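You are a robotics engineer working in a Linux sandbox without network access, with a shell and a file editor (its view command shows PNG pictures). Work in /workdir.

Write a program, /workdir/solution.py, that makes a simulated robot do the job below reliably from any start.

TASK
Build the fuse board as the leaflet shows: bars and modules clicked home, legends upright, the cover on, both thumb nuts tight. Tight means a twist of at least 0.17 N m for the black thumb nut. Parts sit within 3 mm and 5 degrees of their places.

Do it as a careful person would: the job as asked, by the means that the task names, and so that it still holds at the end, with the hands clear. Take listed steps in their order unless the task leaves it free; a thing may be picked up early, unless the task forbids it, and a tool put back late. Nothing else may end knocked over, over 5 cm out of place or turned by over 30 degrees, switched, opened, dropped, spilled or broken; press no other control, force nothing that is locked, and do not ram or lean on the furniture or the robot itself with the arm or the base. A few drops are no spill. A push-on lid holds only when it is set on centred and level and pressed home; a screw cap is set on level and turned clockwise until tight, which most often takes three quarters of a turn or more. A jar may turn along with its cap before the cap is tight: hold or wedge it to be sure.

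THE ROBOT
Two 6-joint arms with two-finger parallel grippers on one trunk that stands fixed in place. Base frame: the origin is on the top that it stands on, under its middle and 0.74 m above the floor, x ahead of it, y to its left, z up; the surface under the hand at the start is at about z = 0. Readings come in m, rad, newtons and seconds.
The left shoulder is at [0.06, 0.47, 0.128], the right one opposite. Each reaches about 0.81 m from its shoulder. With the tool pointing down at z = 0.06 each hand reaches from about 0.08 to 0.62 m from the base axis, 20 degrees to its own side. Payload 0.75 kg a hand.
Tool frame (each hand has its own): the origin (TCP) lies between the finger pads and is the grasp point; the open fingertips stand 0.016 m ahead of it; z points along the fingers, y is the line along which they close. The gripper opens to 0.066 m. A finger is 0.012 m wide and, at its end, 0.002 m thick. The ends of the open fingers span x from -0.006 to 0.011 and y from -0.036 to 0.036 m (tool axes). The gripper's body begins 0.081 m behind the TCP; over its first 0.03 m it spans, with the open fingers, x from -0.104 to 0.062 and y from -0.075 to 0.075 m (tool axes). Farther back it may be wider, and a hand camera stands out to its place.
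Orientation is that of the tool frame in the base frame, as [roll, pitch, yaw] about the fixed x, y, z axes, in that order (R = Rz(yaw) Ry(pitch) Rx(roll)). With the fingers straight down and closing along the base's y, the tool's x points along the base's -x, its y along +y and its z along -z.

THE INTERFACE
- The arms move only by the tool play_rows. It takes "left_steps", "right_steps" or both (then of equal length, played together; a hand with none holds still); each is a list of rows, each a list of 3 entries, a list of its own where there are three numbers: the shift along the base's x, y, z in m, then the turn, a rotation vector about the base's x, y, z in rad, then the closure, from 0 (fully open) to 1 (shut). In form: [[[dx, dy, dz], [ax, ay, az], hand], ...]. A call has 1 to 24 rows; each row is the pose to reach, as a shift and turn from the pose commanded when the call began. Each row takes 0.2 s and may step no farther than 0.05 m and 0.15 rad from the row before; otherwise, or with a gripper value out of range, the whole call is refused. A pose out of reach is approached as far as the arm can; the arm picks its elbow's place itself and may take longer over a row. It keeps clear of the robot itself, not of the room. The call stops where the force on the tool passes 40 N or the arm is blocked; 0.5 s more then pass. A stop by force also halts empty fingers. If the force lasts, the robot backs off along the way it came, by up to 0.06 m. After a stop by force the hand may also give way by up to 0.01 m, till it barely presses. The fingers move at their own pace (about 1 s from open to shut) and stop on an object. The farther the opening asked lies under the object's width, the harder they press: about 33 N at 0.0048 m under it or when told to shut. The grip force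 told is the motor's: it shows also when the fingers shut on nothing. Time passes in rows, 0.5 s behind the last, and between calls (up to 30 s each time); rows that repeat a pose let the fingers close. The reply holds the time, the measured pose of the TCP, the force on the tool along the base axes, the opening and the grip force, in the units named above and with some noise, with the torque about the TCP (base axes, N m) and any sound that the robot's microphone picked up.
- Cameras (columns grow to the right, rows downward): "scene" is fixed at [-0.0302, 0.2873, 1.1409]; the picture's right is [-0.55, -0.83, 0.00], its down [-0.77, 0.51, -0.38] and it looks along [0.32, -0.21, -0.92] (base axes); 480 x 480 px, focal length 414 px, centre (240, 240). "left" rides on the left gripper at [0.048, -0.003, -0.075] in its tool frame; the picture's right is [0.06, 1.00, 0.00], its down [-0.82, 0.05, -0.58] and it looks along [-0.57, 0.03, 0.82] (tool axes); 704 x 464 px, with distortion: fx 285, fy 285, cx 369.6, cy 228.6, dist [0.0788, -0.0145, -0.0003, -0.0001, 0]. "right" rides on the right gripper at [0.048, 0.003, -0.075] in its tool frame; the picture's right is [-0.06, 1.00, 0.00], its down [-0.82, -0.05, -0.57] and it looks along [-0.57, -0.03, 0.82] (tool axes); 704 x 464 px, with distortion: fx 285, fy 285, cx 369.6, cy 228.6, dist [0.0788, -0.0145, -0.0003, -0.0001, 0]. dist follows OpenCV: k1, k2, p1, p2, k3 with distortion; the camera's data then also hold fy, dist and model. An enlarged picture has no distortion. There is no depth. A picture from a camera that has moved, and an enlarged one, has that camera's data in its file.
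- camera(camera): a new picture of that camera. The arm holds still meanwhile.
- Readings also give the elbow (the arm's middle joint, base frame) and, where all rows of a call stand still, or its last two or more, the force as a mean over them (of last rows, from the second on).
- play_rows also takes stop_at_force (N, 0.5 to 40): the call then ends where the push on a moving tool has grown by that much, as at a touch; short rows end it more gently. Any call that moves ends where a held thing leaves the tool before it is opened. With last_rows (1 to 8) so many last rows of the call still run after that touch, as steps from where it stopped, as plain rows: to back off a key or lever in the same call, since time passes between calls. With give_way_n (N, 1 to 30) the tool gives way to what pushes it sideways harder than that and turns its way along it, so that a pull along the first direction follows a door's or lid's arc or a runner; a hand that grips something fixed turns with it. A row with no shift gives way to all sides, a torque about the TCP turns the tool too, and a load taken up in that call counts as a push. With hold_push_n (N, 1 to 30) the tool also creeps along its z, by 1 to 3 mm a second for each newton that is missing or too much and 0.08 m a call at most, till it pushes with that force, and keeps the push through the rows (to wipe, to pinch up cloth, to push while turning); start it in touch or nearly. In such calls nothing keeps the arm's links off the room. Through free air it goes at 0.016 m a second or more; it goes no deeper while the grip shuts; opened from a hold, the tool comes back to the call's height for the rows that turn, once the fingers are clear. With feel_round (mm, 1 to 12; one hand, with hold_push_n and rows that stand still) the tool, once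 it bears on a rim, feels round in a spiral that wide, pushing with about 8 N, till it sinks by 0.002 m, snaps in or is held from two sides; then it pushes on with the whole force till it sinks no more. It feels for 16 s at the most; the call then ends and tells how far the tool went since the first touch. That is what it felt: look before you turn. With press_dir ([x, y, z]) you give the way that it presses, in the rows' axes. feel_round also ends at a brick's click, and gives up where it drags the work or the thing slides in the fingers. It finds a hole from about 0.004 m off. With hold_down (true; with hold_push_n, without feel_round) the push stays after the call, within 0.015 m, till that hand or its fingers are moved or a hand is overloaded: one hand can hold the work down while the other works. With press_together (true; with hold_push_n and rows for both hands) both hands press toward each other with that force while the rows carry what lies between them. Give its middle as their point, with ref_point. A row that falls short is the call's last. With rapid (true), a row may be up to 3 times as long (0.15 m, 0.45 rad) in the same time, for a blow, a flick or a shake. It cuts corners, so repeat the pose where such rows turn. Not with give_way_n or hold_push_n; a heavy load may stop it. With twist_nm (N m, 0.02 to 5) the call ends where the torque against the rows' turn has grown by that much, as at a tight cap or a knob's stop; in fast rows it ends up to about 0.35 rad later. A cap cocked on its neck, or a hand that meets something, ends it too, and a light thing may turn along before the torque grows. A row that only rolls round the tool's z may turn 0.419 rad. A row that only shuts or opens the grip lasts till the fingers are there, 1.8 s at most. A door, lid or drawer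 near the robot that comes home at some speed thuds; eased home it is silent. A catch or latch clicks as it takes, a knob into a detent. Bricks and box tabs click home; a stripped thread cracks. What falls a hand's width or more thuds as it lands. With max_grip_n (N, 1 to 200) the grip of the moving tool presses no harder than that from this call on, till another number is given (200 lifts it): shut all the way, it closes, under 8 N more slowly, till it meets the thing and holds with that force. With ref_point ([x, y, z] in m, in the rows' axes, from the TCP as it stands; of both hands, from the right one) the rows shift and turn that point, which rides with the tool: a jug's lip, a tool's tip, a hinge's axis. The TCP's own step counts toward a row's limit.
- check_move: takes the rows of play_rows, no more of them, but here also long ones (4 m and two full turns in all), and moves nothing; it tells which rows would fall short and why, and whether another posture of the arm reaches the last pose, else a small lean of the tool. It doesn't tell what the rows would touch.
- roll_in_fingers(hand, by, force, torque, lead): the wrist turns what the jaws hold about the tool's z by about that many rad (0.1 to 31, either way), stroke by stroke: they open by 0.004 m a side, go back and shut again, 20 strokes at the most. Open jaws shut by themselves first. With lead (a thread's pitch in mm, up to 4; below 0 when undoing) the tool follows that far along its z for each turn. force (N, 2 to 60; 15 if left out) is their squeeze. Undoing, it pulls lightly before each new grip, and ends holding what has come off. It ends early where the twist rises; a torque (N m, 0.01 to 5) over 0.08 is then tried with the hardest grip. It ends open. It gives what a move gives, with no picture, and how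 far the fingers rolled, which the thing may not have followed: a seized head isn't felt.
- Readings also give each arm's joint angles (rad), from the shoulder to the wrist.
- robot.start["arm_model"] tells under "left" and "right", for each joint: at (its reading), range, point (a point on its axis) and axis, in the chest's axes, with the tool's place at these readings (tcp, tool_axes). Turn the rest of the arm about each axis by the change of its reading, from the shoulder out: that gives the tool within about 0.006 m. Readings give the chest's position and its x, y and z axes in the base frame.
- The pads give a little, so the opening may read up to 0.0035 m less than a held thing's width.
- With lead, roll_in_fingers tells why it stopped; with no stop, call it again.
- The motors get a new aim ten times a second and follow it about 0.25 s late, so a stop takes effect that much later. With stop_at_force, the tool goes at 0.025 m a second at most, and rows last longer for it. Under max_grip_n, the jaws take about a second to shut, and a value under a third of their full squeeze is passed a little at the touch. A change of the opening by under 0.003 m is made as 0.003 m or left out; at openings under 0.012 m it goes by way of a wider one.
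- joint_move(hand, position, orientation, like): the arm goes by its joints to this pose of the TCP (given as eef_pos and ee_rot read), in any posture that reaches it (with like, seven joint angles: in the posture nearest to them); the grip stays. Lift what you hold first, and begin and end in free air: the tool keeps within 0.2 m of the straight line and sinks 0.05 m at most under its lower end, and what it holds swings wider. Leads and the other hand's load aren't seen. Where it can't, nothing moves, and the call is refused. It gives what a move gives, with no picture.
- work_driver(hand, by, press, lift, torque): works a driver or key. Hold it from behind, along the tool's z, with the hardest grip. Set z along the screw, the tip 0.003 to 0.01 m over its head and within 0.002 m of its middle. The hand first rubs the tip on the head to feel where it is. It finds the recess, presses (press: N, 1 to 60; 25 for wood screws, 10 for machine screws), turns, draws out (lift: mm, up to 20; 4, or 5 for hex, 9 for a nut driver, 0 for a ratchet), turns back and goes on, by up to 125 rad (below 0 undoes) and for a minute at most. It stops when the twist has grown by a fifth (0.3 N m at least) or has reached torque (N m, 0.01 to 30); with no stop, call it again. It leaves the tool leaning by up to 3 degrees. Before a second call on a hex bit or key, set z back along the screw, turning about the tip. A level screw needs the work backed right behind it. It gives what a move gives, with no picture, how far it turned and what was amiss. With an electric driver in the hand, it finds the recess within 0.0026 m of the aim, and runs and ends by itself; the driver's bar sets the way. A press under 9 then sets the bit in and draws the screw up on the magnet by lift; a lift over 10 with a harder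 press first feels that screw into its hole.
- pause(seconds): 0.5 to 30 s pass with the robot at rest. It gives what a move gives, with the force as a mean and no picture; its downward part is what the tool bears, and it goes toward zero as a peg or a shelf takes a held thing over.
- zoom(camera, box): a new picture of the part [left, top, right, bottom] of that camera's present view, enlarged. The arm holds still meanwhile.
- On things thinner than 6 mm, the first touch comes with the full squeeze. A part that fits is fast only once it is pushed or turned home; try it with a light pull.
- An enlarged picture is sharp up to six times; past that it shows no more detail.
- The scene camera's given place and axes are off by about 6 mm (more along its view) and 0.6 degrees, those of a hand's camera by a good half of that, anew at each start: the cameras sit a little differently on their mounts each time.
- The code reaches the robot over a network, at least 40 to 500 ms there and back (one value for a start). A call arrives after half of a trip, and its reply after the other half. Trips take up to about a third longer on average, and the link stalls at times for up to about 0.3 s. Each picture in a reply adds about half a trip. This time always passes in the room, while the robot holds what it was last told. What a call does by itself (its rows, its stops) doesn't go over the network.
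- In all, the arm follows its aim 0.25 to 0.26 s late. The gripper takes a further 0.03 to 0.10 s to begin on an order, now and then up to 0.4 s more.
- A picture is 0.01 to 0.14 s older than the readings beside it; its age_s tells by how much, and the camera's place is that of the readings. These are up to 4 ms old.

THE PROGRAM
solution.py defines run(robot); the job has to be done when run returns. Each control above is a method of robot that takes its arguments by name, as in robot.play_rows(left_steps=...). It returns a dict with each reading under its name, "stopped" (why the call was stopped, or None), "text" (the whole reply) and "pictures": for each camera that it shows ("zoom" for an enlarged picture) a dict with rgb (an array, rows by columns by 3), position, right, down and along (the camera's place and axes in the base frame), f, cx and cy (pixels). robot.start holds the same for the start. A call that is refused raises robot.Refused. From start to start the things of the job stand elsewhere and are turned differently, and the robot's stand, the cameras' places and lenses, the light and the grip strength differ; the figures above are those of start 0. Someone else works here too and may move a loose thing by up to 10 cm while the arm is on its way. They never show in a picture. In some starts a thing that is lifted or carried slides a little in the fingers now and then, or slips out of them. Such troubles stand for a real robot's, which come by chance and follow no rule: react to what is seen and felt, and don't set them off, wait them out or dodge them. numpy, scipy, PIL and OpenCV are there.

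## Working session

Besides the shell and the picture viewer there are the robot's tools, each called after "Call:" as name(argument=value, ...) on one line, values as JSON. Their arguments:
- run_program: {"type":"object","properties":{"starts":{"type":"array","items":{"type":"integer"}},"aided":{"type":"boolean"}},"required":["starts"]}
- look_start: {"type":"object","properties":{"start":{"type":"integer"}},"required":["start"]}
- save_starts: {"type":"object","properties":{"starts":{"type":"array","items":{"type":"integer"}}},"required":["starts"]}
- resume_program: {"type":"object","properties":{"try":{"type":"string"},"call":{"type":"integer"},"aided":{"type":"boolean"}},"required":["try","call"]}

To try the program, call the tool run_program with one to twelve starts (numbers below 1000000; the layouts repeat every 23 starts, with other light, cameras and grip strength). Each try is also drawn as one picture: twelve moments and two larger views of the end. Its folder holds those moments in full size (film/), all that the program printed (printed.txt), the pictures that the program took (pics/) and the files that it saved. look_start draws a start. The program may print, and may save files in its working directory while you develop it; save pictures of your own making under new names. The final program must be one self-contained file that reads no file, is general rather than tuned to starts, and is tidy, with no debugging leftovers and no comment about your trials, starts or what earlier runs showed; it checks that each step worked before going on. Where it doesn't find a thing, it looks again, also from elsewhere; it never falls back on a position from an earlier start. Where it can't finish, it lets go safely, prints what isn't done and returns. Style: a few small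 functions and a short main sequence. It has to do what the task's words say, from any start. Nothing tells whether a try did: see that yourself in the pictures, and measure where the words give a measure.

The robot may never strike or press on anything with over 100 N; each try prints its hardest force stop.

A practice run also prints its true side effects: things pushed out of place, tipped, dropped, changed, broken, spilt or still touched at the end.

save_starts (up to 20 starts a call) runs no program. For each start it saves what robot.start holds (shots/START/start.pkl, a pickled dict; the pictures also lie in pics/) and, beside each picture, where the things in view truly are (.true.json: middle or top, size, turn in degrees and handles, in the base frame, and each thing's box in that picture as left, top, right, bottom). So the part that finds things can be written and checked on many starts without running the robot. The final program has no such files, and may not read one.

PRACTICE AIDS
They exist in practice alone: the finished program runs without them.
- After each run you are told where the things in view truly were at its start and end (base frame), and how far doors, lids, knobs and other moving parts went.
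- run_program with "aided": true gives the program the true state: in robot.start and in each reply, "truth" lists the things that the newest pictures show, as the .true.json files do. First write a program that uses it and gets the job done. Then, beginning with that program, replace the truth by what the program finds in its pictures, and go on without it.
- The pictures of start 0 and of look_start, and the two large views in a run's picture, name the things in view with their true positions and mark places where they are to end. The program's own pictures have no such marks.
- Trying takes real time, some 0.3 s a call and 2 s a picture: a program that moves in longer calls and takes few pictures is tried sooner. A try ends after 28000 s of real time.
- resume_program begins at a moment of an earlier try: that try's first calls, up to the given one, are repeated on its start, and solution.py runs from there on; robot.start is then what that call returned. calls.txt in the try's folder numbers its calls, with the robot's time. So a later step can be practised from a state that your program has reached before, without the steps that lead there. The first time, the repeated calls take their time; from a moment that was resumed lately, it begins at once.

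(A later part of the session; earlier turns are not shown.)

```bash
cd /workdir && cat src/g_find.py
```

```text
# ---------------------------------------------------------------- finding things

TOLERANCE = [.14, .04, .021] + np.linalg.norm(TINTS[:, 1:], axis=1, keepdims=True) * [0, .16, .13]
CELL = 4 * MM


class Part:
    """A part at pose T; it is sure once it has been seen from close by."""

    def __init__(self, kind, T):
        self.kind, self.T, self.seated, self.sure = kind, T, False, False


def misfit(tints, shade):
    """How far each tint is from each paint, in any light between full and its shade."""
    d = abs(tints[:, None] - np.float32(shade[:, None, None] / 2 * X + TINTS))
    d[..., 0] = np.maximum(d[..., 0] - .3 - abs(shade[:, None]) / 2, 0)
    return ((d / np.float32(TOLERANCE)) ** 2).sum(-1)


class Sight:
    """A view at half size, as evidence: what each pixel looks like, and how well the known things explain it."""

    def __init__(self, view, things, expected=()):
        self.view, self.free, self.pixel = view, view.free[:-1:2, ::2] > 0, view.T[2, 3] / view.f * 2
        self.size, self.free = np.array(self.free.shape[::-1]), self.free.ravel()
        uv = np.mgrid[:self.size[1], :self.size[0]][::-1].reshape(2, -1).T * 2 + .5
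        image = cv2.resize(view.image[:2 * self.size[1]], self.size, interpolation=cv2.INTER_AREA)
        self.rays, tints = view.rays(uv), (np.log(image.reshape(-1, 3) - 6) @ TO_TINT).astype(np.float32)
        ground = view.T[:3, 3] + self.rays * (view.T[2, 3] - .02) / np.maximum(-self.rays[:, 2:], .01)
        self.on_bench = self.free & (abs(ground[:, :2] - [.34, .03]) < [.3, .54]).all(1)
        self.far, self.paint, _ = cast(view.T[:3, 3], self.rays, things)
        far, paint, _ = cast(view.T[:3, 3], self.rays, expected)
        paint = np.where(far < self.far, paint, self.paint)
        tints -= self.white(tints, paint)
        self.match = 1 / (1 + (misfit(tints, self.shade(tints, paint)) / 5) ** 2)
        self.match[(image.min(2) > 225).ravel() & (image.max(2) > 262).ravel(), PAINT["white"]] = 1
        self.match[:, PAINT["unknown"]] = self.match[:, PAINT["mat"]:PAINT["wood"] + 1].max(1)
        self.add([])

    def hide_floor(self):
        """Leaves out the wide dark areas, which lie beyond the table's edge."""
        dark = (self.match[:, PAINT["black"]] - self.explained).clip(0) * self.free
        self.free = self.free & (self.blur(dark, .14) < .24 * self.blur(1. * self.free, .14))

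    def add(self, things):
        far, paint, _ = cast(self.view.T[:3, 3], self.rays, things)
        self.paint, self.far = np.where(far < self.far, paint, self.paint), np.minimum(far, self.far)
        self.explained = self.match[np.arange(len(self.paint)), self.paint]

    def worth(self, shape, T):
        """The area that a thing at this pose would explain anew."""
        far, paint, _ = cast(self.view.T[:3, 3], self.rays, [(shape, T)])
        cells = np.flatnonzero(self.free & (far < self.far + 3 * MM))
        return (self.match[cells, paint[cells]] - self.explained[cells]).sum()

    def hints(self, kind, size):
        """How much each pixel hints at the middle of an unknown patch of the kind's colour; wide ones count less."""
        hint = (self.match[:, kind.key] - self.explained).clip(0) ** 2 * self.free
        middle, around = (self.blur(hint, k * size) for k in (1, 5))
        return self.on_bench * middle ** 3 * self.pixel ** 2 / (around + .01)

    def patches(self, colour, height):
        """The middles of the patches of a colour, taken to lie at this height."""
        shown = self.on_bench & (self.match[:, PAINT[colour]] > self.match[:, :3].max(1).clip(.1))
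        count, labels = cv2.connectedComponents(np.uint8(self.blur(1. * shown, .008) > .01).reshape(self.size[::-1]))
        eye, patches = self.view.T[:3, 3], (self.rays[shown & (labels.ravel() == k)] for k in range(1, count))
        return [eye + (rays / rays[:, 2:]).mean(0) * (height - eye[2])
                for rays in patches if len(rays) * self.pixel ** 2 > 1e-4]

    def blur(self, values, size):
        return cv2.blur(values.reshape(self.size[::-1]), (int(size / self.pixel) + 1,) * 2).ravel()

    def shade(self, tints, paint):
        """How much darker than they should be the box, the mat and the table are around each pixel."""
        off = tints - TINTS[paint]
        weight = self.on_bench * (paint < 3) / (1 + ((off / TOLERANCE[paint])[:, 1:] ** 2).sum(1) / 4) ** 2
        return self.blur(weight * off[:, 0], .04) / (self.blur(weight, .04) + .03)

    def white(self, tints, paint):
        """The tint of white here: that which makes most of the view white, mat or wood, best where it should be."""
        some = np.random.default_rng(0).choice(len(tints), 500, p=(self.on_bench + 1e-6) / (self.on_bench + 1e-6).sum())
        tints, paint = tints[some], paint[some]
        guesses = np.vstack([(tints[:120, None] - TINTS[:3]).reshape(-1, 3), [4.8, .1, .03]]).astype(np.float32)
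        guesses = guesses[(abs(guesses[:, 1:] - [.1, .03]) < [.3, .08]).all(1)]
        d = (((tints - guesses[:, None])[:, :, None] - TINTS[:3]) ** 2 / (TOLERANCE[:3] + [.15, 0, 0]) ** 2).sum(-1)
        votes = (np.where(np.arange(3) == paint[:, None], 1, .5) / (1 + d / 2)).max(2).sum(1)
        return guesses[np.argsort(-votes)[:5]].mean(0)


def likeness(sights, kind, poses, count):
    """For each pose: the area that a part there would explain anew, and the share of it that has the right colour."""
    shape = kind.shape
    P, normals, paint, area = surface(shape, count)
    sums, classes = np.zeros((4, len(poses), 2)), np.c_[np.ones(len(P)), paint == kind.key].astype(np.float32)
    for sight in sights:
        view = sight.view
        T = (inv(view.T) @ poses).astype(np.float32)
        uv = view.pixels(T[:, :3, :3] @ shape.middle + T[:, :3, 3])
        margin = view.f * shape.radius / np.maximum(T[:, 2, 3:], .01)
        near = np.flatnonzero((abs(uv - sight.size) < sight.size + margin).all(1))
        C = (T[near, :3, :3] @ P.T.astype(np.float32) + T[near, :3, 3:]).transpose(0, 2, 1)
        u, v = np.clip(view.pixels(C) / 2 + .25, 0, sight.size - 1).astype(int).transpose(2, 0, 1)
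        cells, far = v * sight.size[0] + u, np.linalg.norm(C, axis=2)
        eyes = -np.einsum("nij,ni->nj", T[near, :3, :3], T[near, :3, 3])
        facing = np.maximum(eyes @ normals.T - (P * normals).sum(1), 0) / far
        shown = facing * (sight.free[cells] & (sight.far[cells] > far - 3 * MM))
        sums[:, near] += np.array([shown * sight.match[cells, paint], shown * sight.explained[cells], shown,
                                   shown / (facing.sum(1, keepdims=True) + 1e-9)]) @ classes
    match, explained, seen, views = sums
    right = match / (seen + 1e-6)
    return (match - explained)[:, 0] * area / (views[:, 0] + .7) * right[:, 1], right.min(1)


def height_map(things):
    """The height of the highest thing over each cell of the bench, with its walls drawn in by a cell."""
    xy, eye = np.mgrid[0:.7:CELL, -.7:.7:CELL].transpose(1, 2, 0), np.array([.35, 0, 60])
    rays = np.c_[xy.reshape(-1, 2), np.zeros(xy[..., 0].size)] - eye
    rays /= np.linalg.norm(rays, axis=1, keepdims=True)
    heights = (eye[2] + cast(eye, rays, things)[0] * rays[:, 2]).clip(0).reshape(xy.shape[:2])
    return cv2.erode(heights, np.ones((2, 2)))


def grounded(poses, shape, heights):
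    """The poses, raised or lowered till the shape rests on the height map."""
    P = (poses[:, :3, :3] @ surface(shape, 200)[0].T + poses[:, :3, 3:]).transpose(1, 0, 2)
    i, j = (np.clip((P[k] + .7 * k) / CELL + .5, 0, heights.shape[k] - 1).astype(int) for k in (0, 1))
    poses[:, 2, 3] += (heights[i, j] - P[2]).max(1)
    return poses


def guesses(sights, kind, rests, rng, count=8000):
    """Poses that lay the kind's telling colour on patches of that colour which nothing explains."""
    P, _, paint, _ = surface(kind.shape, 1000)
    P = P[paint == kind.key]
    hints = np.cumsum(np.concatenate([sight.hints(kind, 2 * np.median(P.std(0))) for sight in sights]))
    drawn = zip(*divmod(np.searchsorted(hints, rng.uniform(0, hints[-1], count)), len(sights[0].rays)))
    eyes, rays = np.array([(sights[k].view.T[:3, 3], sights[k].rays[pixel]) for k, pixel in drawn]).transpose(1, 0, 2)
    poses, headings = np.tile(np.eye(4), (count, 1, 1)), rng.uniform(0, 2 * np.pi, (count, 1))
    poses[:, :3, :3] = Rotation.from_rotvec(headings * Z).as_matrix() @ rng.choice(rests, count)
    marks = P.mean(0) + (rng.choice(P, count) - P.mean(0)) * rng.random((count, 1))
    marks = np.einsum("nij,nj->ni", poses[:, :3, :3], marks)
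    z = MAT_TOP + marks[:, 2] - (poses[:, 2, :3] @ kind.shape.frame[::5].T).min(1)
    poses[:, :3, 3] = eyes + rays * ((z - eyes[:, 2]) / rays[:, 2].clip(max=-.2))[:, None] - marks
    return poses


def distinct(poses, scores, shape, most):
    """Indices of the best poses that differ from each other."""
    middles, scores, kept = poses[:, :3, :3] @ shape.middle + poses[:, :3, 3], scores.copy(), []
    while len(kept) < most and scores.max() > 0:
        k = scores.argmax()
        far = np.linalg.norm(middles - middles[k], axis=1) / shape.radius
        alike = abs((poses[:, :3, :3] * poses[k, :3, :3]).sum(1)).min(1) > .9
        scores *= np.where(far > 1, 1, np.where(alike & (far < .3), 0, .82))
        kept.append(k)
    return kept


def jostled(poses, shape, size, rng):
    """The poses, each moved a little at random: most along the shape's length and about it, and seldom out of level."""
    R, half = poses[:, :3, :3], (shape.high - shape.low) / 2
    scales = np.sqrt([half * shape.radius / 36, shape.radius / np.sqrt(shape.radius ** 2 - half ** 2) / 30])
    shifts, turns = np.einsum("nij,knj->kni", R, rng.normal(0, size, (2, len(R), 3)) * scales[:, None])
    turns[(rng.random(len(R)) < .7) | (shape.radius > .1), :2] = 0
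    new = poses.copy()
    new[:, :3, :3] = Rotation.from_rotvec(turns).as_matrix() @ R
    new[:, :3, 3] += shifts + (R - new[:, :3, :3]) @ shape.middle
    return new


def candidates(sights, kind, rests, heights, rng):
    """Likely poses of a kind, by colour alone: many guesses, the best of them bettered step by step."""
    shape, poses = kind.shape, guesses(sights, kind, rests, rng)
    poses = np.vstack([grounded(some, shape, heights) for some in np.split(poses, 8)])
    scores = np.concatenate([likeness(sights, kind, some, 200)[0] for some in np.split(poses, 8)])
    for most, size in ((120, 1), (90, .8), (60, .6), (40, .4), (30, .3), (24, .2)):
        kept = poses[distinct(poses, scores, shape, most)]
        if not len(kept):
            return []
        others = jostled(np.repeat(kept, 1200 // most - 1, axis=0), shape, size, rng)
        poses = grounded(np.vstack([kept, others]), shape, heights)
        scores = likeness(sights, kind, poses, 300)[0] * usual(kind, poses)
    return list(poses[distinct(poses, scores, shape, 8 + 4 * len(kind.seats))])


def usual(kind, poses):
    """Less than 1 for poses that lean, or that the kind does not like to rest in."""
    up = poses[..., 2, :3]
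    tilt, liked = np.arccos(abs(up).max(-1).clip(0, 1)), (up @ np.array(kind.rests)[:, 2].T).max(-1) > .7
    return (1 - .4 * tilt) * np.where(liked, 1, .7)


def variants(kind):
    """Moves that leave a part looking much the same: half turns within its bounds, and slides along it."""
    shape, axes = kind.shape, (0 * Z, Y, X, Z)[:4 if kind.folds == 1 else 2]
    turns = [pose(shape.middle, rot(axis * np.pi)) @ pose(-shape.middle) for axis in axes]
    return turns + [pose(way * .1 * X * (shape.high - shape.low)) for way in (-1, 1)]


def fit_part(views, shape, T, others, cov):
    """The pose of one thing by its edges, and the share of them that is matched."""
    middle = pose(apply(T, shape.middle))
    found, _, share = fit(views, [(shape, T)], others, middle, cov)
    return found @ inv(middle) @ T, share


def best_sights(sights, shape, T, most=3):
    """The sights that show the thing largest."""
    P = apply(T, shape.frame[::7])
    size = np.array([v.sees(v.project(P)).mean() ** 2 * v.f / np.linalg.norm(v.T[:3, 3] - P.mean(0))
                     for v in (sight.view for sight in sights)])
    return [sights[k] for k in np.argsort(-size)[:most] if size[k] > 0]


def right_way_up(view, T):
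    """A grommet's pose, turned over if the view shows its grooved foot where its flat top should be, or the reverse."""
    rise = normalised(apply(inv(T), view.T[:3, 3]) - GROMMET.middle)[2]
    face = view.project(apply(T, np.array(lattice(range(-9, 10), np.arange(-4, 4.1, .25), [25 * (rise > 0)])) * MM))
    plain = abs(rise) > .45 and view.sees(face).all() and np.ptp(face[:33], axis=0).max() > 8
    shades = np.median(view.colours(face.reshape(19, 33, 2)).mean(-1), axis=0)
    return T @ variants(GROMMET_KIND)[1] if plain and (np.ptp(np.log(shades)) > .19) == (rise > 0) else T


def confirm(sights, kind, T, others, doubt=1):
    """Fits a guessed pose by its edges, and takes the variant of it that looks best; gives the share matched too."""
    sights, shape = best_sights(sights, kind.shape, T), kind.shape
    views, cov = [sight.view for sight in sights], doubt ** 2 * spread(2 + shape.radius / MM / 30, 6 / doubt ** .5)
    T, share = fit_part(views, shape, T, others, cov)
    if share > .2 and shape is GROMMET:
        return right_way_up(views[0], T), share
    for _ in range(2 * (share > .2)):
        poses = np.array([T @ move for move in variants(kind)])
        best = np.argmax([max(0, sum(sight.worth(shape, P) for sight in sights)) for P in poses] * usual(kind, poses))
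        variant = fit_part(views, shape, poses[best], others, cov) if best else (T, 0)
        if variant[1] < .85 * share:
            break
        T, share = variant
    return T, share


def levelled(shape, T):
    """The pose, made level if it nearly is."""
    up = np.round(T[2, :3])
    tilt = np.cross(T[:3, :3] @ up, Z)
    if np.linalg.norm(up) > 1 or np.linalg.norm(tilt) > 4 * DEG:
        return T
    return moved(T @ pose(shape.middle), np.r_[0, 0, 0, tilt]) @ pose(-shape.middle)


def box_in(view):
    """The box's pose in a view and the share of its edges matched; its two sockets give the first guess."""
    sight, height, fits = Sight(view, []), MAT_TOP + SOCKET[2] * MM, [(None, 0)]
    for blue, green in itertools.product(sight.patches("blue", height), sight.patches("green", height)):
        if abs(np.linalg.norm(green - blue) - 2 * SOCKET[0] * MM) < .02:
            T = pose(green, rot(Z * np.arctan2(*(green - blue)[1::-1]))) @ pose(-SOCKET * MM)
            fits += [fit_part([view], BOX, T, [], spread([6, 6, 8], [3, 3, 4]))]
    return max(fits, key=itemgetter(1))


def choose(sights, pool, things, heights, wanted):
    """Takes from a pool of (kind, pose) those that hold up, the most deserving first."""
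    queue = [[np.inf, kind, T, None] for kind, T in pool]
    while queue:
        entry = queue.pop(np.argmax([entry[0] for entry in queue]))
        merit, kind, T, share = entry
        gain, right = np.ravel(likeness(sights, kind, T[None], 2000))
        if kind not in wanted or right < .25 or gain < .05 * np.sort(kind.shape.high - kind.shape.low)[1:].prod():
            continue
        afloat = T[2, 3] - grounded(np.array([T]), kind.shape, heights)[0, 2, 3]
        now = gain * usual(kind, T) * (share or .6) ** 2 / (1 + (afloat / .01) ** 2)
        if now < .9 * merit:
            queue.append([now, kind, T, share])
        elif share is None:
            T, share = confirm(sights, kind, T, things)
            FOUND(kind.name, T, share, gain, right)
            queue.append([np.inf, kind, T, share])
        elif share > .35 or right > .43 and (share * right > .16 or share > .25):
            FOUND("=> " + kind.name, T, share, gain, right)
            wanted.remove(kind)
            things.append((kind.shape, T))
            for sight in sights:
                sight.add(things[-1:])
            yield Part(kind, levelled(kind.shape, T))


def discover(views, things, wanted):
    """Looks in the views for these kinds (one entry a part), beside the known things. Gives the parts found."""
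    sights, found, rng = [Sight(view, things) for view in views], [], np.random.default_rng(len(things))
    things, wanted = list(things), list(wanted)
    for sight in sights:
        sight.hide_floor()
    for turn, colours in enumerate(("white", "red yellow purple blue green orange", "shell grey black", None, None)):
        kinds = [kind for kind in dict.fromkeys(wanted) if not colours or kind.key in map(PAINT.get, colours.split())]
        heights, pool = height_map(things) if kinds else None, []
        for kind in kinds:
            rests = kind.rests + (ON_X + ON_Y + UPSIDE_DOWN) * int(turn == 4 and kind.shape.radius < .08)
            pool += [(kind, T) for T in candidates(sights, kind, rests, heights, rng)]
        found += choose(sights, pool, things, heights, wanted)
    return found
```

```bash
cd /workdir && cat src/h_look.py src/i_plan.py
```

```text
# ---------------------------------------------------------------- looking

SIGHT_LINE = rot(-Y * 13 * DEG)


def snap(arm, points=None):
    """An enlarged picture of the points, or of all the space before the fingers; its pose is in the tool frame."""
    size, to_camera = np.array(arm.eye.free.shape[::-1]), inv(arm.tool() @ arm.mount)
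    uv = np.array([[150, 0], [590, 0]]) if points is None else arm.eye.pixels(apply(to_camera, points))
    low, high = uv.min(0).clip(0, size), uv.max(0).clip(0, size)
    half = size / 2 * np.clip(max((high - low + 40) / size), .3, .98)
    middle = np.clip((low + high) / 2, half, size - half)
    box = np.r_[middle - half, middle + half].astype(int).tolist()
    view = View(arm.robot.zoom(camera=arm.side, box=box)["pictures"]["zoom"])
    view.T = arm.mount
    return view


def place_view(bench, arm, view):
    """Gives the view its pose on the bench, and masks the robot in it."""
    other, view.T = bench.other(arm), arm.tool() @ arm.mount
    robot = [(fingers(round(arm.opening / MM), 1.2), arm.tool()), *hand(other.tool(), other.opening),
             *limbs(other, other.q), *trunk(arm)]
    view.hide(apply(inv(view.T) @ T, corners) for shape, T in robot for corners in shape.corners)
    return view


def calibrate(bench, arm, view):
    """Corrects the view's pose, and the arm's errors, by the box and what is seated in it; gives the share matched."""
    doubt, built, T = arm.expect(), bench.assembly(), arm.tool()
    others = bench.things()[len(built):] + [thing for a in bench.arms for thing in load(a, a.tool())]
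    if outline(place_view(bench, arm, view), built, others)[5].sum() < 800:
        return 0
    found, doubt, share = fit([view], built, others, T, doubt)
    LOG("cal", arm.side, share, gap(found, T) / U)
    if share > .3:
        arm.learn(T @ inv(found) @ T, doubt)
        view.T = arm.tool() @ arm.mount
    return share


def look(bench, arm, points=None):
    view = snap(arm, points)
    calibrate(bench, arm, view)
    return view


def viewpoint(bench, arm, point, distance, slant=(0, 0), rolls=range(-180, 180, 20)):
    """Joint readings at which the camera sees the point from this far, slanted from above as near as it can be."""
    found, toward = [], (arm.shoulder[:3, 3] - point) * [1, 1, 0]
    for nearer, roll in itertools.product((0, .15, .3, .5, .8), rolls):
        back = normalised(np.r_[slant, 1] + nearer * normalised(toward))
        tilt = rot(np.cross(Z, back) / np.sinc(np.arccos(back[2]) / np.pi))
        R = tilt @ rot(Z * roll * DEG) @ rot(Y * np.pi) @ SIGHT_LINE.T
        q = arm.solve(pose(point + distance * back - R @ arm.mount[:3, 3], R))
        if q is not None:
            found.append((6 * nearer + abs(q - arm.q).max(), q))
    for _, q in sorted(found, key=first):
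        if clearance(body(arm, q), bench.things()) > .019 and own_room(arm, q, arm.opening) > .012:
            return q
    raise Setback(f"the {arm.side} arm finds no place to look from")


def look_from(bench, arm, *where):
    travel(bench, arm, viewpoint(bench, arm, *where))
    return snap(arm)


def find_camera(bench, arm):
    """Finds how the camera sits on the hand by the open fingertips: they are what stays dark from view to view."""
    rolls = arm.sign * np.array([[30], [-30], [-90], [-150]]) + [-20, 0, 20]
    views = [look_from(bench, arm, np.r_[bench.rng.normal(MIDDLE, .02), 0], .28, (0, 0), some) for some in rolls]
    views[0].image = np.max([view.image for view in views], axis=0)
    fits = [fit(views[:1], [(FINGERTIPS, T)], [(BACKDROP, T)], T, spread(2.5, .5))
            for T in map(pose, MM * np.array(lattice(*[(-6, 0, 6)] * 3)))]
    T, _, share = max(fits, key=itemgetter(2))
    LOG("mount", share, T[:3, 3] / MM, turn_of(T) / DEG)
    if share < .41:
        raise Setback(f"the {arm.side} camera does not show the fingertips well")
    arm.mount = inv(T) @ arm.mount


def align(bench, arm, point):
    """Seeks the box about this point, and calibrates the arm against it. Tells whether that held up."""
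    arm.forget()
    view = look_from(bench, arm, point, .38, (0, 0), (-15, 0, 15))
    box, share = box_in(place_view(bench, arm, view))
    LOG("box seen", share, None if box is None else box[:3, 3] / MM)
    if share < .35:
        return False
    if bench.box is None:
        bench.box = pose([*box[:2, 3], MAT_TOP], rot(Z * np.arctan2(*box[1::-1, 0])))
    arm.learn(bench.box @ inv(box) @ arm.tool(), spread(2, .5))
    calibrate(bench, arm, view)
    for slant, roll in (((-.3, .3 * arm.sign), -90), ((.1, .3 * arm.sign), -150), ((-.4, 0), 30)):
        view = look_from(bench, arm, bench.box[:3, 3], .24, slant, arm.sign * roll + np.array([-20, 0, 20]))
        if calibrate(bench, arm, view) < .38:
            return False
        SHOW("align", view, bench)
    return True


def find_box(bench):
    """Calibrates both arms against the box, and centres the bench's frame on the robot."""
    for arm in bench.arms:
        park(bench, bench.other(arm))
        find_camera(bench, arm)
        for x, y in ((.32, .03), (.3, -.06), (.3, .12), (.25, 0), (.38, 0)):
            if arm is bench.arms[0]:
                bench.box = None
            if align(bench, arm, np.array([x, y, 0])):
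                break
        else:
            raise Setback("the box is not found")
        if arm is bench.arms[0]:
            arm.error[16], height = 0, arm.error[16]
            bench.box = inv(arm.frames(arm.q, arm.error)[0]) @ bench.box
            arm.error[14:18] = 0, 0, height, 0


def search(bench, views):
    """Adds the missing parts that these views show."""
    missing = [kind for kind in KINDS for _ in range(len(kind.seats) - sum(part.kind is kind for part in bench.parts))]
    found = discover(views, bench.things(), missing)
    bench.parts += found
    SHOW("search", views, bench)
    return found


def survey(bench):
    """Looks over the whole bench for the missing parts, from other sides each time."""
    views, slant = [], bench.rng.uniform([-.25, -.2], [.1, .2]) * bool(bench.parts)
    for arm in bench.arms[::-1]:
        park(bench, bench.other(arm))
        for x, y in ((.47, .1), (.32, .12), (.17, .14), (.17, .33), (.32, .38), (.47, .38)):
            views.append(look_from(bench, arm, np.array([x, y * arm.sign, .02]), .36, slant, (-15, 0, 15)))
            calibrate(bench, arm, views[-1])
    search(bench, views)


def nearest_arm(bench, point):
    arm = bench.arms[int(point[1] < 0)]
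    park(bench, bench.other(arm))
    return arm


def search_about(bench, point):
    """Looks from three sides for the missing parts near a point."""
    arm, views = nearest_arm(bench, point), []
    for slant in [(-.3, 0), (.1, .3), (.1, -.3)] + bench.rng.uniform(-.1, .1, (3, 2)):
        views.append(look_from(bench, arm, point, .3, slant))
        calibrate(bench, arm, views[-1])
    for part in search(bench, views):
        part.sure = True


def locate(bench, kind, seat):
    """The loose part of this kind at the seat, else the leftmost.

    One that is missing is sought where it was last, then all over, and then with all loose parts told apart anew.
    """
    if bench.lost_at is not None:
        point, bench.lost_at = bench.lost_at, None
        search_about(bench, point)
    for attempt in range(4):
        parts = [part for part in bench.loose() if part.kind is kind]
        if parts:
            return max(parts, key=lambda part: part.T[1, 3] + (apart(part.T, seat)[0] < .04))
        if attempt == 2:
            bench.parts = [part for part in bench.parts if part.seated or part.kind is COVER_KIND]
        if attempt < 3:
            survey(bench)
    raise Setback(f"no {kind.name} is to be seen")


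def lose(bench, part):
    """Forgets a part, so that it is sought anew, first where it was."""
    bench.parts = [other for other in bench.parts if other is not part]
    bench.lost_at = apply(part.T, part.kind.shape.middle) * [1, 1, 0] + .02 * Z


def measure(views, part, others):
    """The part's pose in these views, if it is about where it should be; else None."""
    sights, found = [Sight(view, others, [(part.kind.shape, part.T)]) for view in views], []
    for doubt in (1, 3):
        T, share = confirm(sights, part.kind, part.T, others, doubt)
        right = likeness(sights, part.kind, T[None], 2000)[1][0]
        SHOW("part", views[0], [(part.kind.shape, T)], others, part.kind.name, share, right, gap(part.T, T) / U)
        if (share > .2 and right > .25 or share > .38 and right > .1) and lowest([(part.kind.shape, T)]) > -.008:
            found.append((share * right / doubt ** .15, T))
            if share > .4 and right > .6:
                break
    return max(found, key=first, default=(0, None))[1]


def see_part(bench, arm, part, *earlier_views):
    """Measures a part that lies before the hand, or that the other hand offers. Gives the view."""
    shape, giver, before = part.kind.shape, bench.other(arm), part.T
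    view = look(bench, arm, apply(part.T, shape.middle) + block(-1, 1, -1, 1, 0, 0) * (shape.radius + .01))
    T = measure([view, *earlier_views], part, bench.things(part))
    if giver.held is part:
        part.T = before if T is None else T
        giver.grip = inv(part.T) @ before @ giver.grip
    elif T is None:
        lose(bench, part)
        raise Setback(f"the {part.kind.name} is not where it was")
    else:
        T, ray = levelled(shape, T), normalised(apply(T, shape.middle) - view.T[:3, 3])
        height = clearance([(shape, T)], bench.floors())
        part.T = shifted(T, ray * height / 2) if abs(height) < .004 else T
    if apart(before, part.T)[1] > 25 * DEG:
        raise Setback(f"the {part.kind.name} lies otherwise than it seemed")
    return view


def see_aslant(bench, arm, part, axis, *earlier_views):
    """Measures a part from above and from the side: along this level axis, from the end that is nearer to the arm."""
    shape, side = part.kind.shape, axis * np.sign(axis @ (arm.shoulder - part.T)[:3, 3])
    travel(bench, arm, viewpoint(bench, arm, apply(part.T, shape.middle), .14 + 2 * shape.radius, .9 * side[:2]))
    see_part(bench, arm, part, *earlier_views)


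def see_load(bench, arm):
    """Measures where the hand is, and how its part lies in it."""
    part, shape, found = arm.held, arm.held.kind.shape, []
    view = look(bench, arm, apply(arm.tool() @ inv(arm.grip), shape.frame) if shape is COVER else None)
    for doubt in (1, 4):
        cov = spread([1.5 * doubt, .4 * doubt, 1.5 * doubt], [1, 2.5 * doubt, 1], arm.tool())
        T, share = fit_part([view], shape, arm.tool() @ inv(arm.grip), bench.things(), cov)
        SHOW("load", view, [(shape, T), *bench.assembly()], bench.things()[len(bench.assembly()):], part.kind.name, share, gap(inv(arm.grip), inv(arm.tool()) @ T) / U)
        found.append((share / doubt ** .1, T))
        if share > .45:
            break
    share, T = max(found, key=first)
    if share > .15:
        arm.grip = inv(T) @ arm.tool()
    part.T = arm.tool() @ inv(arm.grip)


# ---------------------------------------------------------------- planning

PAD = np.array([4, 0, 10]) * MM
Pick = namedtuple("Pick", "arm grasp opening")
Move = namedtuple("Move", "pick goal seats handover", defaults=[None])


class Grasp:
    """A way to hold a part: the tool's pose G in the part's frame, the width between the pads, and how poor it is."""

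    def __init__(self, G, width, cost=0):
        self.G, self.width, self.cost = G, width, cost


@lru_cache(None)
def grasps(kind):
    found, pad = [], PAD * [kind is not NUT_KIND, 1, 1]
    for axis, width, points in kind.pinches:
        for point, angle, y in itertools.product(np.array(points) * MM, range(0, 360, 10), (axis, -axis)):
            z = rot(axis * angle * DEG) @ (X if axis[2] else Z)
            R = np.array([np.cross(y, z), y, z]).T
            G = pose(point - R @ pad, R)
            if clearance(hand(G, (width + 4) * MM), [(kind.shape, np.eye(4))], MM) > .5 * MM:
                found.append(Grasp(G, width * MM, 15 * np.linalg.norm(point - np.array(points[0]) * MM)))
    return found


def lean(T):
    """The angle by which the tool points away from straight down."""
    return np.arccos(np.clip(-T[2, 2], -1, 1))


def strain(arm, T):
    """How near to its limits the arm is at this tool pose."""
    q = arm.solve(T, .08)
    return np.inf if q is None else .3 * (((2 * q - LOWEST - HIGHEST) / (HIGHEST - LOWEST)) ** 4).sum()


def passable(arm, poses, opening, things, margin, slack=0):
    """Whether the arm can take these tool poses with its fingers this far from the things; slack eases all limits."""
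    for T in poses:
        q, (tips, palm) = arm.solve(T, .02 if slack else .08), hand(T, opening)
        if (q is None or clearance([tips], things, margin) < margin - slack
                or clearance([palm, *limbs(arm, q)], things, MM) < -slack or own_room(arm, q, opening) < -2 * slack):
            return False
    return True


def hovers(T, opening):
    """The high and the low pose from which the hand looks before it goes to T."""
    low = T @ pose(-.028 * Z)
    up = Z - .6 * T[:3, 2] * [1, 1, 0]
    return shifted(low, up * max(.02, CRUISE - lowest(hand(low, opening)))), low


def over(bench, kind, target, height):
    """The part's pose at this height on its way to the target; a module comes at a slant, to lie close to the last."""
    return shifted(target, height * Z + kind.on_rail * bench.box[:3, 0] * (1.25 * height ** 2 + .05 * height - MM))


def release_opening(width):
    return max(.014, width + .005)


class Planner:
    """Seeks moves for one part, toward its seat, on the bench as it is now."""

    def __init__(self, bench, part, seat):
        self.bench, self.part, self.kind, self.shape, self.seat = bench, part, part.kind, part.kind.shape, seat
        self.obstacles, self.floors, self.things = bench.obstacles(part), bench.floors(), bench.things(part)
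        self.targets, self.insertion, self.spots = map(lru_cache(None), (self.targets, self.insertion, self.spots))

    def opening(self, arm, grasp, T, slack=0):
        """How wide the hand opens to take the part at pose T by this grasp, or None if it cannot."""
        tool = shifted(T, -Z * clearance([(self.shape, T)], self.floors, 0)) @ grasp.G
        if not passable(arm, [tool], grasp.width + .01, self.floors, .7 * MM, slack):
            return None
        for more, margin in ((.018, .003), (.012, .002), (.007, .001)):
            opening = min(.066, max(.015, grasp.width + more))
            high, low = hovers(tool, opening)
            way_in = [tool, tool @ pose(-.012 * Z), low, moved(low, gap(low, high) / 3), high]
            way_out = [shifted(tool, .015 * Z), shifted(tool, .04 * Z)]
            if passable(arm, way_in + way_out, opening, self.obstacles, margin, slack):
                return opening

    def picks(self, T, later=lambda arm, grasp: 0, serves=lambda arm, grasp: True):
        """The ways that serve to take the part from pose T, best first, counting what each costs later on."""
        options = [(arm, grasp) for grasp in grasps(self.kind) if lean(T @ grasp.G) < 50 * DEG
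                   for arm in self.bench.arms if later(arm, grasp) < np.inf]
        costs = [grasp.cost + lean(T @ grasp.G) + strain(arm, T @ grasp.G) + later(arm, grasp)
                 for arm, grasp in options]
        for k in np.argsort(costs + self.bench.whim * self.bench.rng.random(len(costs)))[:np.isfinite(costs).sum()]:
            opening = serves(*options[k]) and self.opening(*options[k], T)
            if opening:
                yield Pick(*options[k], opening)

    def targets(self, arm, grasp):
        """The part's right poses at the seat, each with its cost to the arm at this grasp, best first."""
        poses = [self.seat @ pose(R=rot(Z * 2 * np.pi * k / self.kind.folds)) for k in range(self.kind.folds)]
        steep = lean(grasp.G) < (1 if self.kind is NUT_KIND else 31) * DEG
        costs = [1.5 * lean(grasp.G) + strain(arm, T @ grasp.G) if steep else np.inf for T in poses]
        return sorted(zip(costs, poses), key=first)

    def clear_way(self, arm, grasp, target, slack=0):
        """Whether the hand has room to bring the part to the target and to let go there."""
        way = [over(self.bench, self.kind, target, height) @ grasp.G for height in (0, .01, .03, CRUISE - target[2, 3])]
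        openings = grasp.width - .003, release_opening(grasp.width)
        return all(passable(arm, way, opening, self.things, MM, slack) for opening in openings)

    def insertion(self, arm, grasp):
        """The move's end if the arm can seat the part by this grasp: a list of one pose, else of none."""
        in_reach = (T for cost, T in self.targets(arm, grasp) if cost < np.inf)
        return next(([T] for T in in_reach if self.clear_way(arm, grasp, T)), [])

    def seat_is_free(self):
        others = [(part.kind.shape, part.T) for part in self.bench.loose(self.part)]
        return (clearance([(self.shape, shifted(self.seat, height * Z)) for height in (0, .02)], others) > MM
                and any(self.insertion(arm, grasp) for grasp in grasps(self.kind) for arm in self.bench.arms))

    def directly(self, T):
        """The move that takes the part from pose T straight to its seat, or None."""
        for pick in self.picks(T, lambda arm, grasp: self.targets(arm, grasp)[0][0], self.insertion):
            return Move(pick, self.insertion(pick.arm, pick.grasp)[0], True)

    def meeting(self, give, take):
        """A pose in the air at which the part can pass from one hand to the other, or None."""
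        a, b = give.grasp.G[:3, 2], take.grasp.G[:3, 2]
        across, down, way = normalised(a - b), normalised(a + b), -Y * give.arm.sign
        R = np.array([way, -Z, np.cross(way, -Z)]).T @ np.array([across, down, np.cross(across, down)])
        middle = (give.grasp.G[:3, 3] + take.grasp.G[:3, 3]) / 2
        poses = [pose([x, y, .15], rot(Z * yaw) @ rot(Y * tip) @ R) @ pose(-middle)
                 for x, y, yaw, tip in itertools.product((.25, .31), (-.03, .03), (0, -.4, .4), (0, -.3, .3))]
        for T in sorted(poses, key=lambda T: sum(strain(pick.arm, T @ pick.grasp.G) for pick in (give, take))):
            if all(passable(arm, [T @ grasp.G, T @ grasp.G @ pose(-.07 * Z)], opening, self.things, .015)
                   for arm, grasp, opening in (give, take)):
                return T

    def by_hands(self, T):
        """The move that takes the part from pose T and passes it to the hand that seats it, or None."""
        pairs = []
        for give in itertools.islice(self.picks(T, lambda arm, grasp: -grasp.cost), 40):
            arm = self.bench.other(give.arm)
            for grasp in grasps(self.kind):
                if abs(give.grasp.G[:3, 2] @ grasp.G[:3, 2]) < .6 and self.insertion(arm, grasp):
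                    take = Pick(arm, grasp, min(.066, grasp.width + .016))
                    room = clearance(hand(give.grasp.G, give.opening), hand(grasp.G, take.opening), .014)
                    cost = grasp.cost + self.targets(arm, grasp)[0][0] + lean(T @ give.grasp.G) / 2 - 60 * room
                    pairs += [(cost, give, take)] * int(room > .006)
        for _, give, take in sorted(pairs, key=first)[:40]:
            place = self.meeting(give, take)
            if place is not None:
                return Move(give, self.insertion(take.arm, take.grasp)[0], True, (take, place))

    def spots(self):
        """Level points of the bench with room for the part: the roomiest, and those on its way, first."""
        heights, found = height_map(self.things + trunk(self.bench.arms[0])), []
        levels = [np.uint8(abs(heights - level) < 2 * MM) for level in (0, MAT_TOP)]
        room = sum(cv2.distanceTransform(level, cv2.DIST_L2, 5) for level in levels).ravel() * CELL
        spots = np.c_[np.mgrid[0:.7:CELL, -.7:.7:CELL].reshape(2, -1).T, heights.ravel()]
        detour = np.linalg.norm(spots - (self.part.T + self.seat)[:3, 3] / 2, axis=1)
        merit = room.clip(0, max(.05, self.shape.radius)) - .08 * detour
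        merit[(room < min(self.shape.radius, .025)) | (abs(spots[:, :2] - [.31, .03]) > [.19, .45]).any(1)] = -np.inf
        while len(found) < 8 and merit.max() > -np.inf:
            found.append(spots[merit.argmax()])
            merit[np.linalg.norm(spots - found[-1], axis=1) < .06] = -np.inf
        return found

    def resting_places(self, arm, grasp, rests):
        """Poses on the bench, in one of these rests, at which the arm can leave the part held by this grasp."""
        options, rests = [], [R for R in rests if lean(pose(R=R) @ grasp.G) < 62 * DEG]
        for R, spot in itertools.product(rests, self.spots()):
            foot = pose(-R @ self.shape.middle * [1, 1, 0] - (self.shape.frame @ R[2]).min() * Z, R)
            poses = [pose(spot, rot(Z * yaw * DEG)) @ foot for yaw in range(0, 360, 30)]
            options += enumerate(sorted(poses, key=lambda T: strain(arm, T @ grasp.G)))
        for _, T in sorted(options, key=first):
            tool, part = T @ grasp.G, [(self.shape, T)]
            way = [tool, shifted(tool, .03 * Z), shifted(tool, CRUISE * Z), tool @ pose(-.03 * Z)]
            if (passable(arm, way, min(.066, grasp.width + .012), self.things, .002)
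                    and clearance(part, self.floors) > -MM and clearance(part, self.obstacles) > .008):
                yield T

    def by_the_bench(self, T, rests, onward):
        """The move that takes the part from pose T and leaves it in one of these rests, where onward finds a move."""
        def later(arm, grasp):
            least = min(lean(pose(R=R) @ grasp.G) for R in rests)
            return 1.2 * least if least < 62 * DEG else np.inf

        moves = (Move(pick, place, False) for pick in itertools.islice(self.picks(T, later), 5)
                 for place in itertools.islice(self.resting_places(pick.arm, pick.grasp, rests), 20))
        return next((move for move in itertools.islice(moves, 30) if onward(move.goal)), None)

    def soon(self, T):
        return self.directly(T) or self.by_the_bench(T, UPRIGHT, self.directly) or self.by_hands(T)

    def next_move(self):
        """The first move on the shortest way from where the part lies to its seat, or None."""
        return self.soon(self.part.T) or self.by_the_bench(self.part.T, self.kind.rests[::-1], self.soon)

    def pushes(self, way):
        """Arms and tool poses from which the shut fingertips can shove the part by this shift."""
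        part, middle = [(self.shape, self.part.T)], apply(self.part.T, self.shape.middle)
        heights = {lowest(part) + .004, np.clip(MAT_TOP + .004, lowest(part) + .004, middle[2] + .002)}
        tilts = [0 * Z] + [rot(Z * a * DEG) @ X * size for a in range(0, 360, 45) for size in (.3, .6)]
        poses = [pose([*middle[:2], z], rot(tilt) @ rot(Z * yaw * DEG) @ rot(Y * np.pi)) @ pose([-.004, 0, -.015])
                 for z in sorted(heights) for yaw in range(0, 360, 30) for tilt in tilts]
        options = [(lean(T) + strain(arm, T), arm, T) for arm in self.bench.arms for T in poses]
        for _, arm, inside in sorted((option for option in options if option[0] < np.inf), key=first):
            behind = (shifted(inside, -normalised(way) * back) for back in np.arange(.008, self.shape.radius + .03, .003))
            for T in itertools.islice((T for T in behind if clearance(hand(T, 0), part, .002) >= .002), 1):
                if passable(arm, [T, shifted(T, way / 2), shifted(T, way), *hovers(T, 0)], 0, self.things, MM):
                    yield arm, T

    def next_shove(self):
        """The arm, its pose and the shift by which a part that cannot be taken is shoved to where it can, or None."""
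        T, robot, options = self.part.T, trunk(self.bench.arms[0]), []
        ride = .003 if abs(T[2, :3]).max() > .997 else MAT_TOP
        for heading, length in itertools.product(range(0, 360, 20), (.02, .04)):
            way = rot(Z * heading * DEG) @ X * length
            halfway, after = ([(self.shape, shifted(T, way * share + ride * Z))] for share in (.5, 1))
            if clearance(halfway + after, self.things + robot, 0) >= 0:
                room, far = clearance(after, self.obstacles + robot, .04), np.linalg.norm(T[:2, 3] + way[:2] - MIDDLE)
                whim = .05 * self.bench.whim * self.bench.rng.random()
                options.append((whim + .2 * far - room - any(self.picks(shifted(T, way))), way))
        return next(((arm, T, way) for _, way in sorted(options, key=first) for arm, T in self.pushes(way)), None)
```

```bash
cd /workdir && cat src/j_work.py
```

```text
# ---------------------------------------------------------------- handling

NUT_TORQUE = .3     # N m; at least .17 is asked for


def reach(bench, arm, T):
    travel(bench, arm, arm.joints(T))


def approach(arm, T):
    arm.move(arm.line(T, .007))
    if apart(T, arm.tool())[0] > 2 * MM:
        arm.move(arm.line(T))
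    LOG("at grasp", gap(T, arm.tool()) / U)


def close_on(pick, part):
    arm, grasp = pick.arm, pick.grasp
    approach(arm, part.T @ grasp.G)
    arm.open_to(0)
    LOG("width", arm.opening / MM, grasp.width / MM)
    if not -.005 < arm.opening - grasp.width < .003:
        let_go(arm, pick.opening)
        raise Setback(f"the fingers missed the {part.kind.name}")
    arm.held, arm.grip = part, grasp.G


def let_go(arm, opening, back=.03):
    """Opens the hand where it is and draws it back along the fingers."""
    arm.relax()
    if arm.held:
        arm.held.T, arm.held = arm.tool() @ inv(arm.grip), None
    arm.open_to(opening)
    arm.withdraw(-back * arm.tool()[:3, 2])


def pick_up(planner, pick):
    bench, part, arm = planner.bench, planner.part, pick.arm
    LOG("pick", part.kind.name, arm.side, lean(part.T @ pick.grasp.G) / DEG, apply(pick.grasp.G, PAD) / MM, pick.grasp.G[:3, 2], pick.opening)
    park(bench, bench.other(arm))
    reach(bench, arm, hovers(part.T @ pick.grasp.G, pick.opening)[0])
    see_part(bench, arm, part)
    opening = planner.opening(arm, pick.grasp, part.T) or planner.opening(arm, pick.grasp, part.T, 1.5 * MM)
    if not opening:
        raise Setback(f"the hand has no room at the {part.kind.name}")
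    arm.open_to(opening)
    arm.move(arm.line(hovers(part.T @ pick.grasp.G, opening)[1]))
    see_part(bench, arm, part)
    try:
        close_on(pick, part)
    except Setback:
        lose(bench, part)
        raise
    arm.withdraw(.03 * Z)


def set_down(bench, arm, T):
    """Leaves the held part on the bench at pose T."""
    part, opening = arm.held, arm.opening + .014
    LOG("set down", T[:3, 3] / MM, lean(T @ arm.grip) / DEG)
    reach(bench, arm, shifted(T, .03 * Z) @ arm.grip)
    see_load(bench, arm)
    arm.move(arm.line(shifted(T, .005 * Z) @ arm.grip))
    arm.follow(arm.line(shifted(T, -.003 * Z) @ arm.grip, .002))
    LOG("down", gap(T @ arm.grip, arm.tool()) / U)
    let_go(arm, opening)
    part.T = T


def hand_over(bench, give, take, T):
    """Passes the held part to the other hand at pose T."""
    part = give.arm.held
    LOG("hand over", T[:3, 3] / MM, apply(take.grasp.G, PAD) / MM, take.grasp.G[:3, 2])
    reach(bench, give.arm, T @ give.arm.grip)
    see_load(bench, give.arm)
    reach(bench, take.arm, part.T @ take.grasp.G @ pose(-.07 * Z))
    take.arm.open_to(take.opening)
    see_part(bench, take.arm, part)
    take.arm.move(take.arm.line(part.T @ take.grasp.G @ pose(-.03 * Z)))
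    see_part(bench, take.arm, part)
    close_on(take, part)
    let_go(give.arm, give.opening, .07)
    park(bench, give.arm)


def shove(planner):
    """Pushes a part with the shut fingertips to where there is more room."""
    bench, part, plan = planner.bench, planner.part, planner.next_shove()
    if plan is None:
        lose(bench, part)
        raise Setback(f"the {part.kind.name} can be neither taken nor shoved")
    arm, T, way = plan
    LOG("shove", part.kind.name, arm.side, way / MM, lean(T) / DEG)
    park(bench, bench.other(arm))
    reach(bench, arm, hovers(T, 0)[0])
    before = apply(part.T, part.kind.shape.middle)
    see_part(bench, arm, part)
    T = shifted(T, (apply(part.T, part.kind.shape.middle) - before) * [1, 1, 0])
    arm.open_to(0)
    arm.move(arm.line(hovers(T, 0)[1]) + [arm.joints(T)])
    end = shifted(T, way + 3 * MM * normalised(way))
    arm.follow(arm.line(end, .004))
    arm.follow(arm.line(shifted(end, gap(arm.tool(), end)[:3].clip(-.01, .01) * [1, 1, 0]), .004))
    LOG("shoved", gap(end, arm.tool()) / U, arm.force)
    let_go(arm, 0)
    part.T = shifted(part.T, way)
    lose(bench, part)


def move_aside(planner, suits):
    """Puts a part where it suits better, or else shoves it."""
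    move = planner.by_the_bench(planner.part.T, planner.kind.rests, suits)
    if move is None:
        return shove(planner)
    pick_up(planner, move.pick)
    set_down(planner.bench, move.pick.arm, move.goal)


def fetch(bench, kind, seat):
    """Gets a part into a hand that can seat it, turning it on the bench or between the hands if need be.

    Gives the arm and the pose that the part is to take.
    """
    for _ in range(8):
        part = locate(bench, kind, seat)
        if kind.shape is GROMMET and abs(part.T[2, 2]) < .5:
            see_aslant(bench, nearest_arm(bench, part.T[:3, 3]), part, part.T[:3, 2])
            part.sure = True
        planner = Planner(bench, part, seat)
        if not planner.seat_is_free():
            other = min(bench.loose(part) or [part],
                        key=lambda other: clearance([(other.kind.shape, other.T)], [(kind.shape, seat)], .3))
            move_aside(Planner(bench, other, other.T), lambda T: apart(T, seat)[0] > .1)
            continue
        move = planner.next_move()
        if move is None:
            shove(planner) if part.sure else lose(bench, part)
            continue
        pick_up(planner, move.pick)
        if move.handover:
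            hand_over(bench, move.pick, *move.handover)
            return move.handover[0].arm, move.goal
        if move.seats:
            return move.pick.arm, move.goal
        set_down(bench, move.pick.arm, move.goal)
    raise Setback(f"the {kind.name} cannot be got into a grip that seats it")


def miss(arm, target):
    """How far the held part's corners are from the target at most, along and across it, and how high it is."""
    shape, T = arm.held.kind.shape, inv(target) @ arm.tool() @ inv(arm.grip)
    corners = block(*np.c_[shape.low, shape.high].ravel()[:4], 0, 0)
    return np.r_[abs(apply(T, corners) - corners)[:, :2].max(0), T[2, 3]]


def bring(bench, arm, target):
    """Takes the held part to a little over its seat, measuring on the way how it lies in the hand."""
    part = arm.held
    reach(bench, arm, over(bench, part.kind, target, CRUISE - target[2, 3]) @ arm.grip)
    see_load(bench, arm)
    if not Planner(bench, part, target).clear_way(arm, Grasp(arm.grip, arm.opening + MM), target, 2.5 * MM):
        raise Setback(f"the {part.kind.name} lies badly in the hand")
    arm.move(arm.line(over(bench, part.kind, target, part.kind.entry + .012) @ arm.grip))
    see_load(bench, arm)


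def rub(arm, T):
    """Slides the held part round and round pose T, ever wider, and rocks it about the vertical."""
    twist = .6 * MM / arm.held.kind.shape.radius
    steps = [r * np.r_[MM * np.cos(4 * r), MM * np.sin(4 * r), 0, 0, 0, twist * np.sin(1.6 * r)]
             for r in [*np.linspace(1, 5, 20), 0]]
    arm.follow([arm.joints(moved(T, step) @ arm.grip) for step in steps])


def line_up(bench, arm, target, look_first):
    """Takes the held part to just over the mouth of its seat."""
    above = over(bench, arm.held.kind, target, arm.held.kind.entry + .004)
    arm.move(arm.line(above @ arm.grip))
    if look_first:
        see_load(bench, arm)
        arm.move(arm.line(above @ arm.grip))
    LOG("above", gap(above @ arm.grip, arm.tool()) / U)


def release(arm, target):
    arm.held.T, arm.held = target, None
    let_go(arm, release_opening(arm.opening + .002))


def offset(part, target):
    """How far aside of its seat, and how high over it, the part lies."""
    off = apply(part.T, part.kind.shape.middle) - apply(target, part.kind.shape.middle)
    LOG("left", off / MM)
    return np.array([np.linalg.norm(off[:2]), off[2]])


def check_home(bench, arm, part, target):
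    """Makes sure by sight that the part lies on its seat; in doubt it is looked at from the side too."""
    def home():
        return (offset(part, target) < [.004, .0025]).all() and apart(part.T, target)[1] < 5 * DEG

    view = see_part(bench, arm, part)
    if not home():
        see_aslant(bench, arm, part, X, view)
    if not home():
        raise Setback(f"the {part.kind.name} is not home")
    part.T, part.seated = target, True


def click_in(bench, arm, target):
    """Lowers the held part till it stands well on its seat, and pushes it ever harder till it is heard to click."""
    part, home = arm.held, over(bench, arm.held.kind, target, 0)
    arm.clicked, hardest, pushed = False, [37, 40, 44, 48], False
    for attempt in range(16):
        line_up(bench, arm, target, pushed or attempt % 4 == 3)
        arm.follow(arm.line(shifted(home, -.002 * Z) @ arm.grip, .0025))
        LOG("peck", miss(arm, home) / MM, gap(home, arm.tool() @ inv(arm.grip)) / U, arm.force)
        along, across, high = miss(arm, home)
        pushed = high < .002 or max(along, across) < part.kind.play * (1 + attempt / 12)
        for newtons in (16, 24, 31, hardest.pop(0)) if pushed else ():
            if not arm.clicked:
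                arm.push(home @ arm.grip, newtons)
                LOG("pushed", newtons, gap(target, arm.tool() @ inv(arm.grip)) / U, arm.clicked)
        if not pushed:
            arm.relax()
        if arm.clicked:
            part.seated = True
            release(arm, target)
            if arm.clicked:
                return
            lose(bench, part)
            break
        if not hardest:
            break
    raise Setback(f"the {part.kind.name} does not click home")


def slip_in(bench, arm, target, depth):
    """Lowers the held part by this much into the mouth of its seat, feeling about while it comes down on the rim."""
    kind = arm.held.kind
    mouth, below = (shifted(target, (kind.entry - down) * Z) for down in (0, max(depth, .007)))
    for attempt in range(8):
        line_up(bench, arm, target, attempt > 0)
        arm.follow(arm.line(below @ arm.grip, .0025))
        LOG("peck", miss(arm, mouth) / MM, gap(mouth, arm.tool() @ inv(arm.grip)) / U, arm.force)
        if miss(arm, mouth)[2] > -.6 * depth:
            rub(arm, shifted(mouth, -.007 * Z))
            arm.follow(arm.line(below @ arm.grip, .0025))
            LOG("rubbed", miss(arm, mouth) / MM, arm.force)
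        if miss(arm, mouth)[2] < .2 * MM * attempt - .6 * depth:
            return
    raise Setback(f"the {kind.name} does not go into its seat")


def slide_home(bench, arm, target):
    """Slides the held part down till it lies on its seat, and checks that by sight."""
    part = arm.held
    slip_in(bench, arm, target, .012)
    arm.follow(arm.line(target @ arm.grip, .003))
    for newtons in (10, 20):
        arm.push(target @ arm.grip, newtons)
        LOG("pushed", newtons, gap(target, arm.tool() @ inv(arm.grip)) / U)
        if miss(arm, target)[2] < 1.5 * MM:
            break
    release(arm, target)
    check_home(bench, arm, part, target)


def set_on_stud(bench, arm, target):
    slip_in(bench, arm, target, .0045)
    release(arm, shifted(target, .005 * Z))


def tighten(bench, nut, seat):
    """Turns a nut on its stud clockwise till it is tight and seen to lie on the cover."""
    arm, tight = nearest_arm(bench, seat[:3, 3]), False
    grips = [pose(.02 * Z, rot(Z * yaw * DEG) @ rot(X * np.pi)) for yaw in range(0, 360, 30)]
    grip = min(grips, key=lambda grip: strain(arm, shifted(grip, seat[:3, 3])))
    for _ in range(14):
        reach(bench, arm, shifted(grip, nut.T[:3, 3] + .03 * Z))
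        arm.open_to(.04)
        see_part(bench, arm, nut)
        aside, high = offset(nut, seat)
        if aside > .007:
            raise Setback("the thumb nut is not on its stud")
        if tight and high < .0025:
            nut.T, nut.seated = seat, True
            return
        approach(arm, shifted(grip, nut.T[:3, 3]))
        arm.closure = .4
        reply = arm.call("roll_in_fingers", hand=arm.side, by=31, force=20, torque=NUT_TORQUE, lead=1.0)
        tight = "twist" in str(reply["stopped"])
        LOG("rolled", (arm.tool()[:3, 3] - seat[:3, 3]) / MM, lean(arm.tool()) / DEG, arm.opening)
        let_go(arm, .04)
    raise Setback("the thumb nut does not get tight")


def mount(bench, kind, seat):
    """Gets a part of this kind home in this seat."""
    def parts_there():
        return [part for part in bench.parts
                if part.kind is kind and (abs(part.T - seat)[:3, 3] < [.005, .005, .009]).all()]

    if not any(part.seated or kind is NUT_KIND for part in parts_there()):
        arm, target = fetch(bench, kind, seat)
        bring(bench, arm, target)
        (click_in if kind.play else set_on_stud if kind is NUT_KIND else slide_home)(bench, arm, target)
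    if kind is NUT_KIND:
        tighten(bench, parts_there()[0], seat)


def free_hand(bench, arm):
    """Puts down what the hand holds, or notes where it fell."""
    arm.relax()
    part = arm.held
    if part and arm.opening < .002:
        part.T, arm.held = arm.tool() @ inv(arm.grip), None
        lose(bench, part)
        arm.open_to(.03)
    elif part and bench.other(arm).held is part:
        let_go(arm, arm.opening + .01, .07)
    elif part:
        arm.withdraw(max(0, CRUISE - lowest(load(arm, arm.tool()))) * Z)
        park(bench, bench.other(arm))
        shape = part.kind.shape
        for R in UPRIGHT + sorted(ON_X + ON_Y + UPSIDE_DOWN, key=lambda R: abs(R[2]) @ (shape.high - shape.low)):
            for T in Planner(bench, part, part.T).resting_places(arm, Grasp(arm.grip, arm.opening), [R]):
                return set_down(bench, arm, T)
        raise Setback(f"no place to put the {part.kind.name} down")


def persist(bench, job, *arguments, tries=10):
    """Does a job; after a setback it frees the hands and starts anew, with ever more whim in the choice of grasps."""
    for attempt in range(tries):
        bench.whim = .25 * max(0, attempt - 1)
        try:
            for arm in bench.arms if attempt else ():
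                free_hand(bench, arm)
            return job(bench, *arguments)
        except Setback as setback:
            LOG("SETBACK", setback)
            if attempt == tries - 1:
                raise


def stage_nuts(bench):
    """Moves the nuts that the finished board would keep the hands from."""
    nuts = sorted((part for part in bench.loose() if part.kind is NUT_KIND), key=lambda part: -part.T[1, 3])
    board = copy.copy(bench)
    board.parts = [Part(kind, bench.box @ seat) for kind in KINDS[:-1] for seat in kind.seats] + nuts
    for nut, seat in zip(nuts, NUT_KIND.seats):
        later = Planner(board, nut, bench.box @ seat)
        if not later.directly(nut.T):
            move_aside(Planner(bench, nut, later.seat), later.directly)
```

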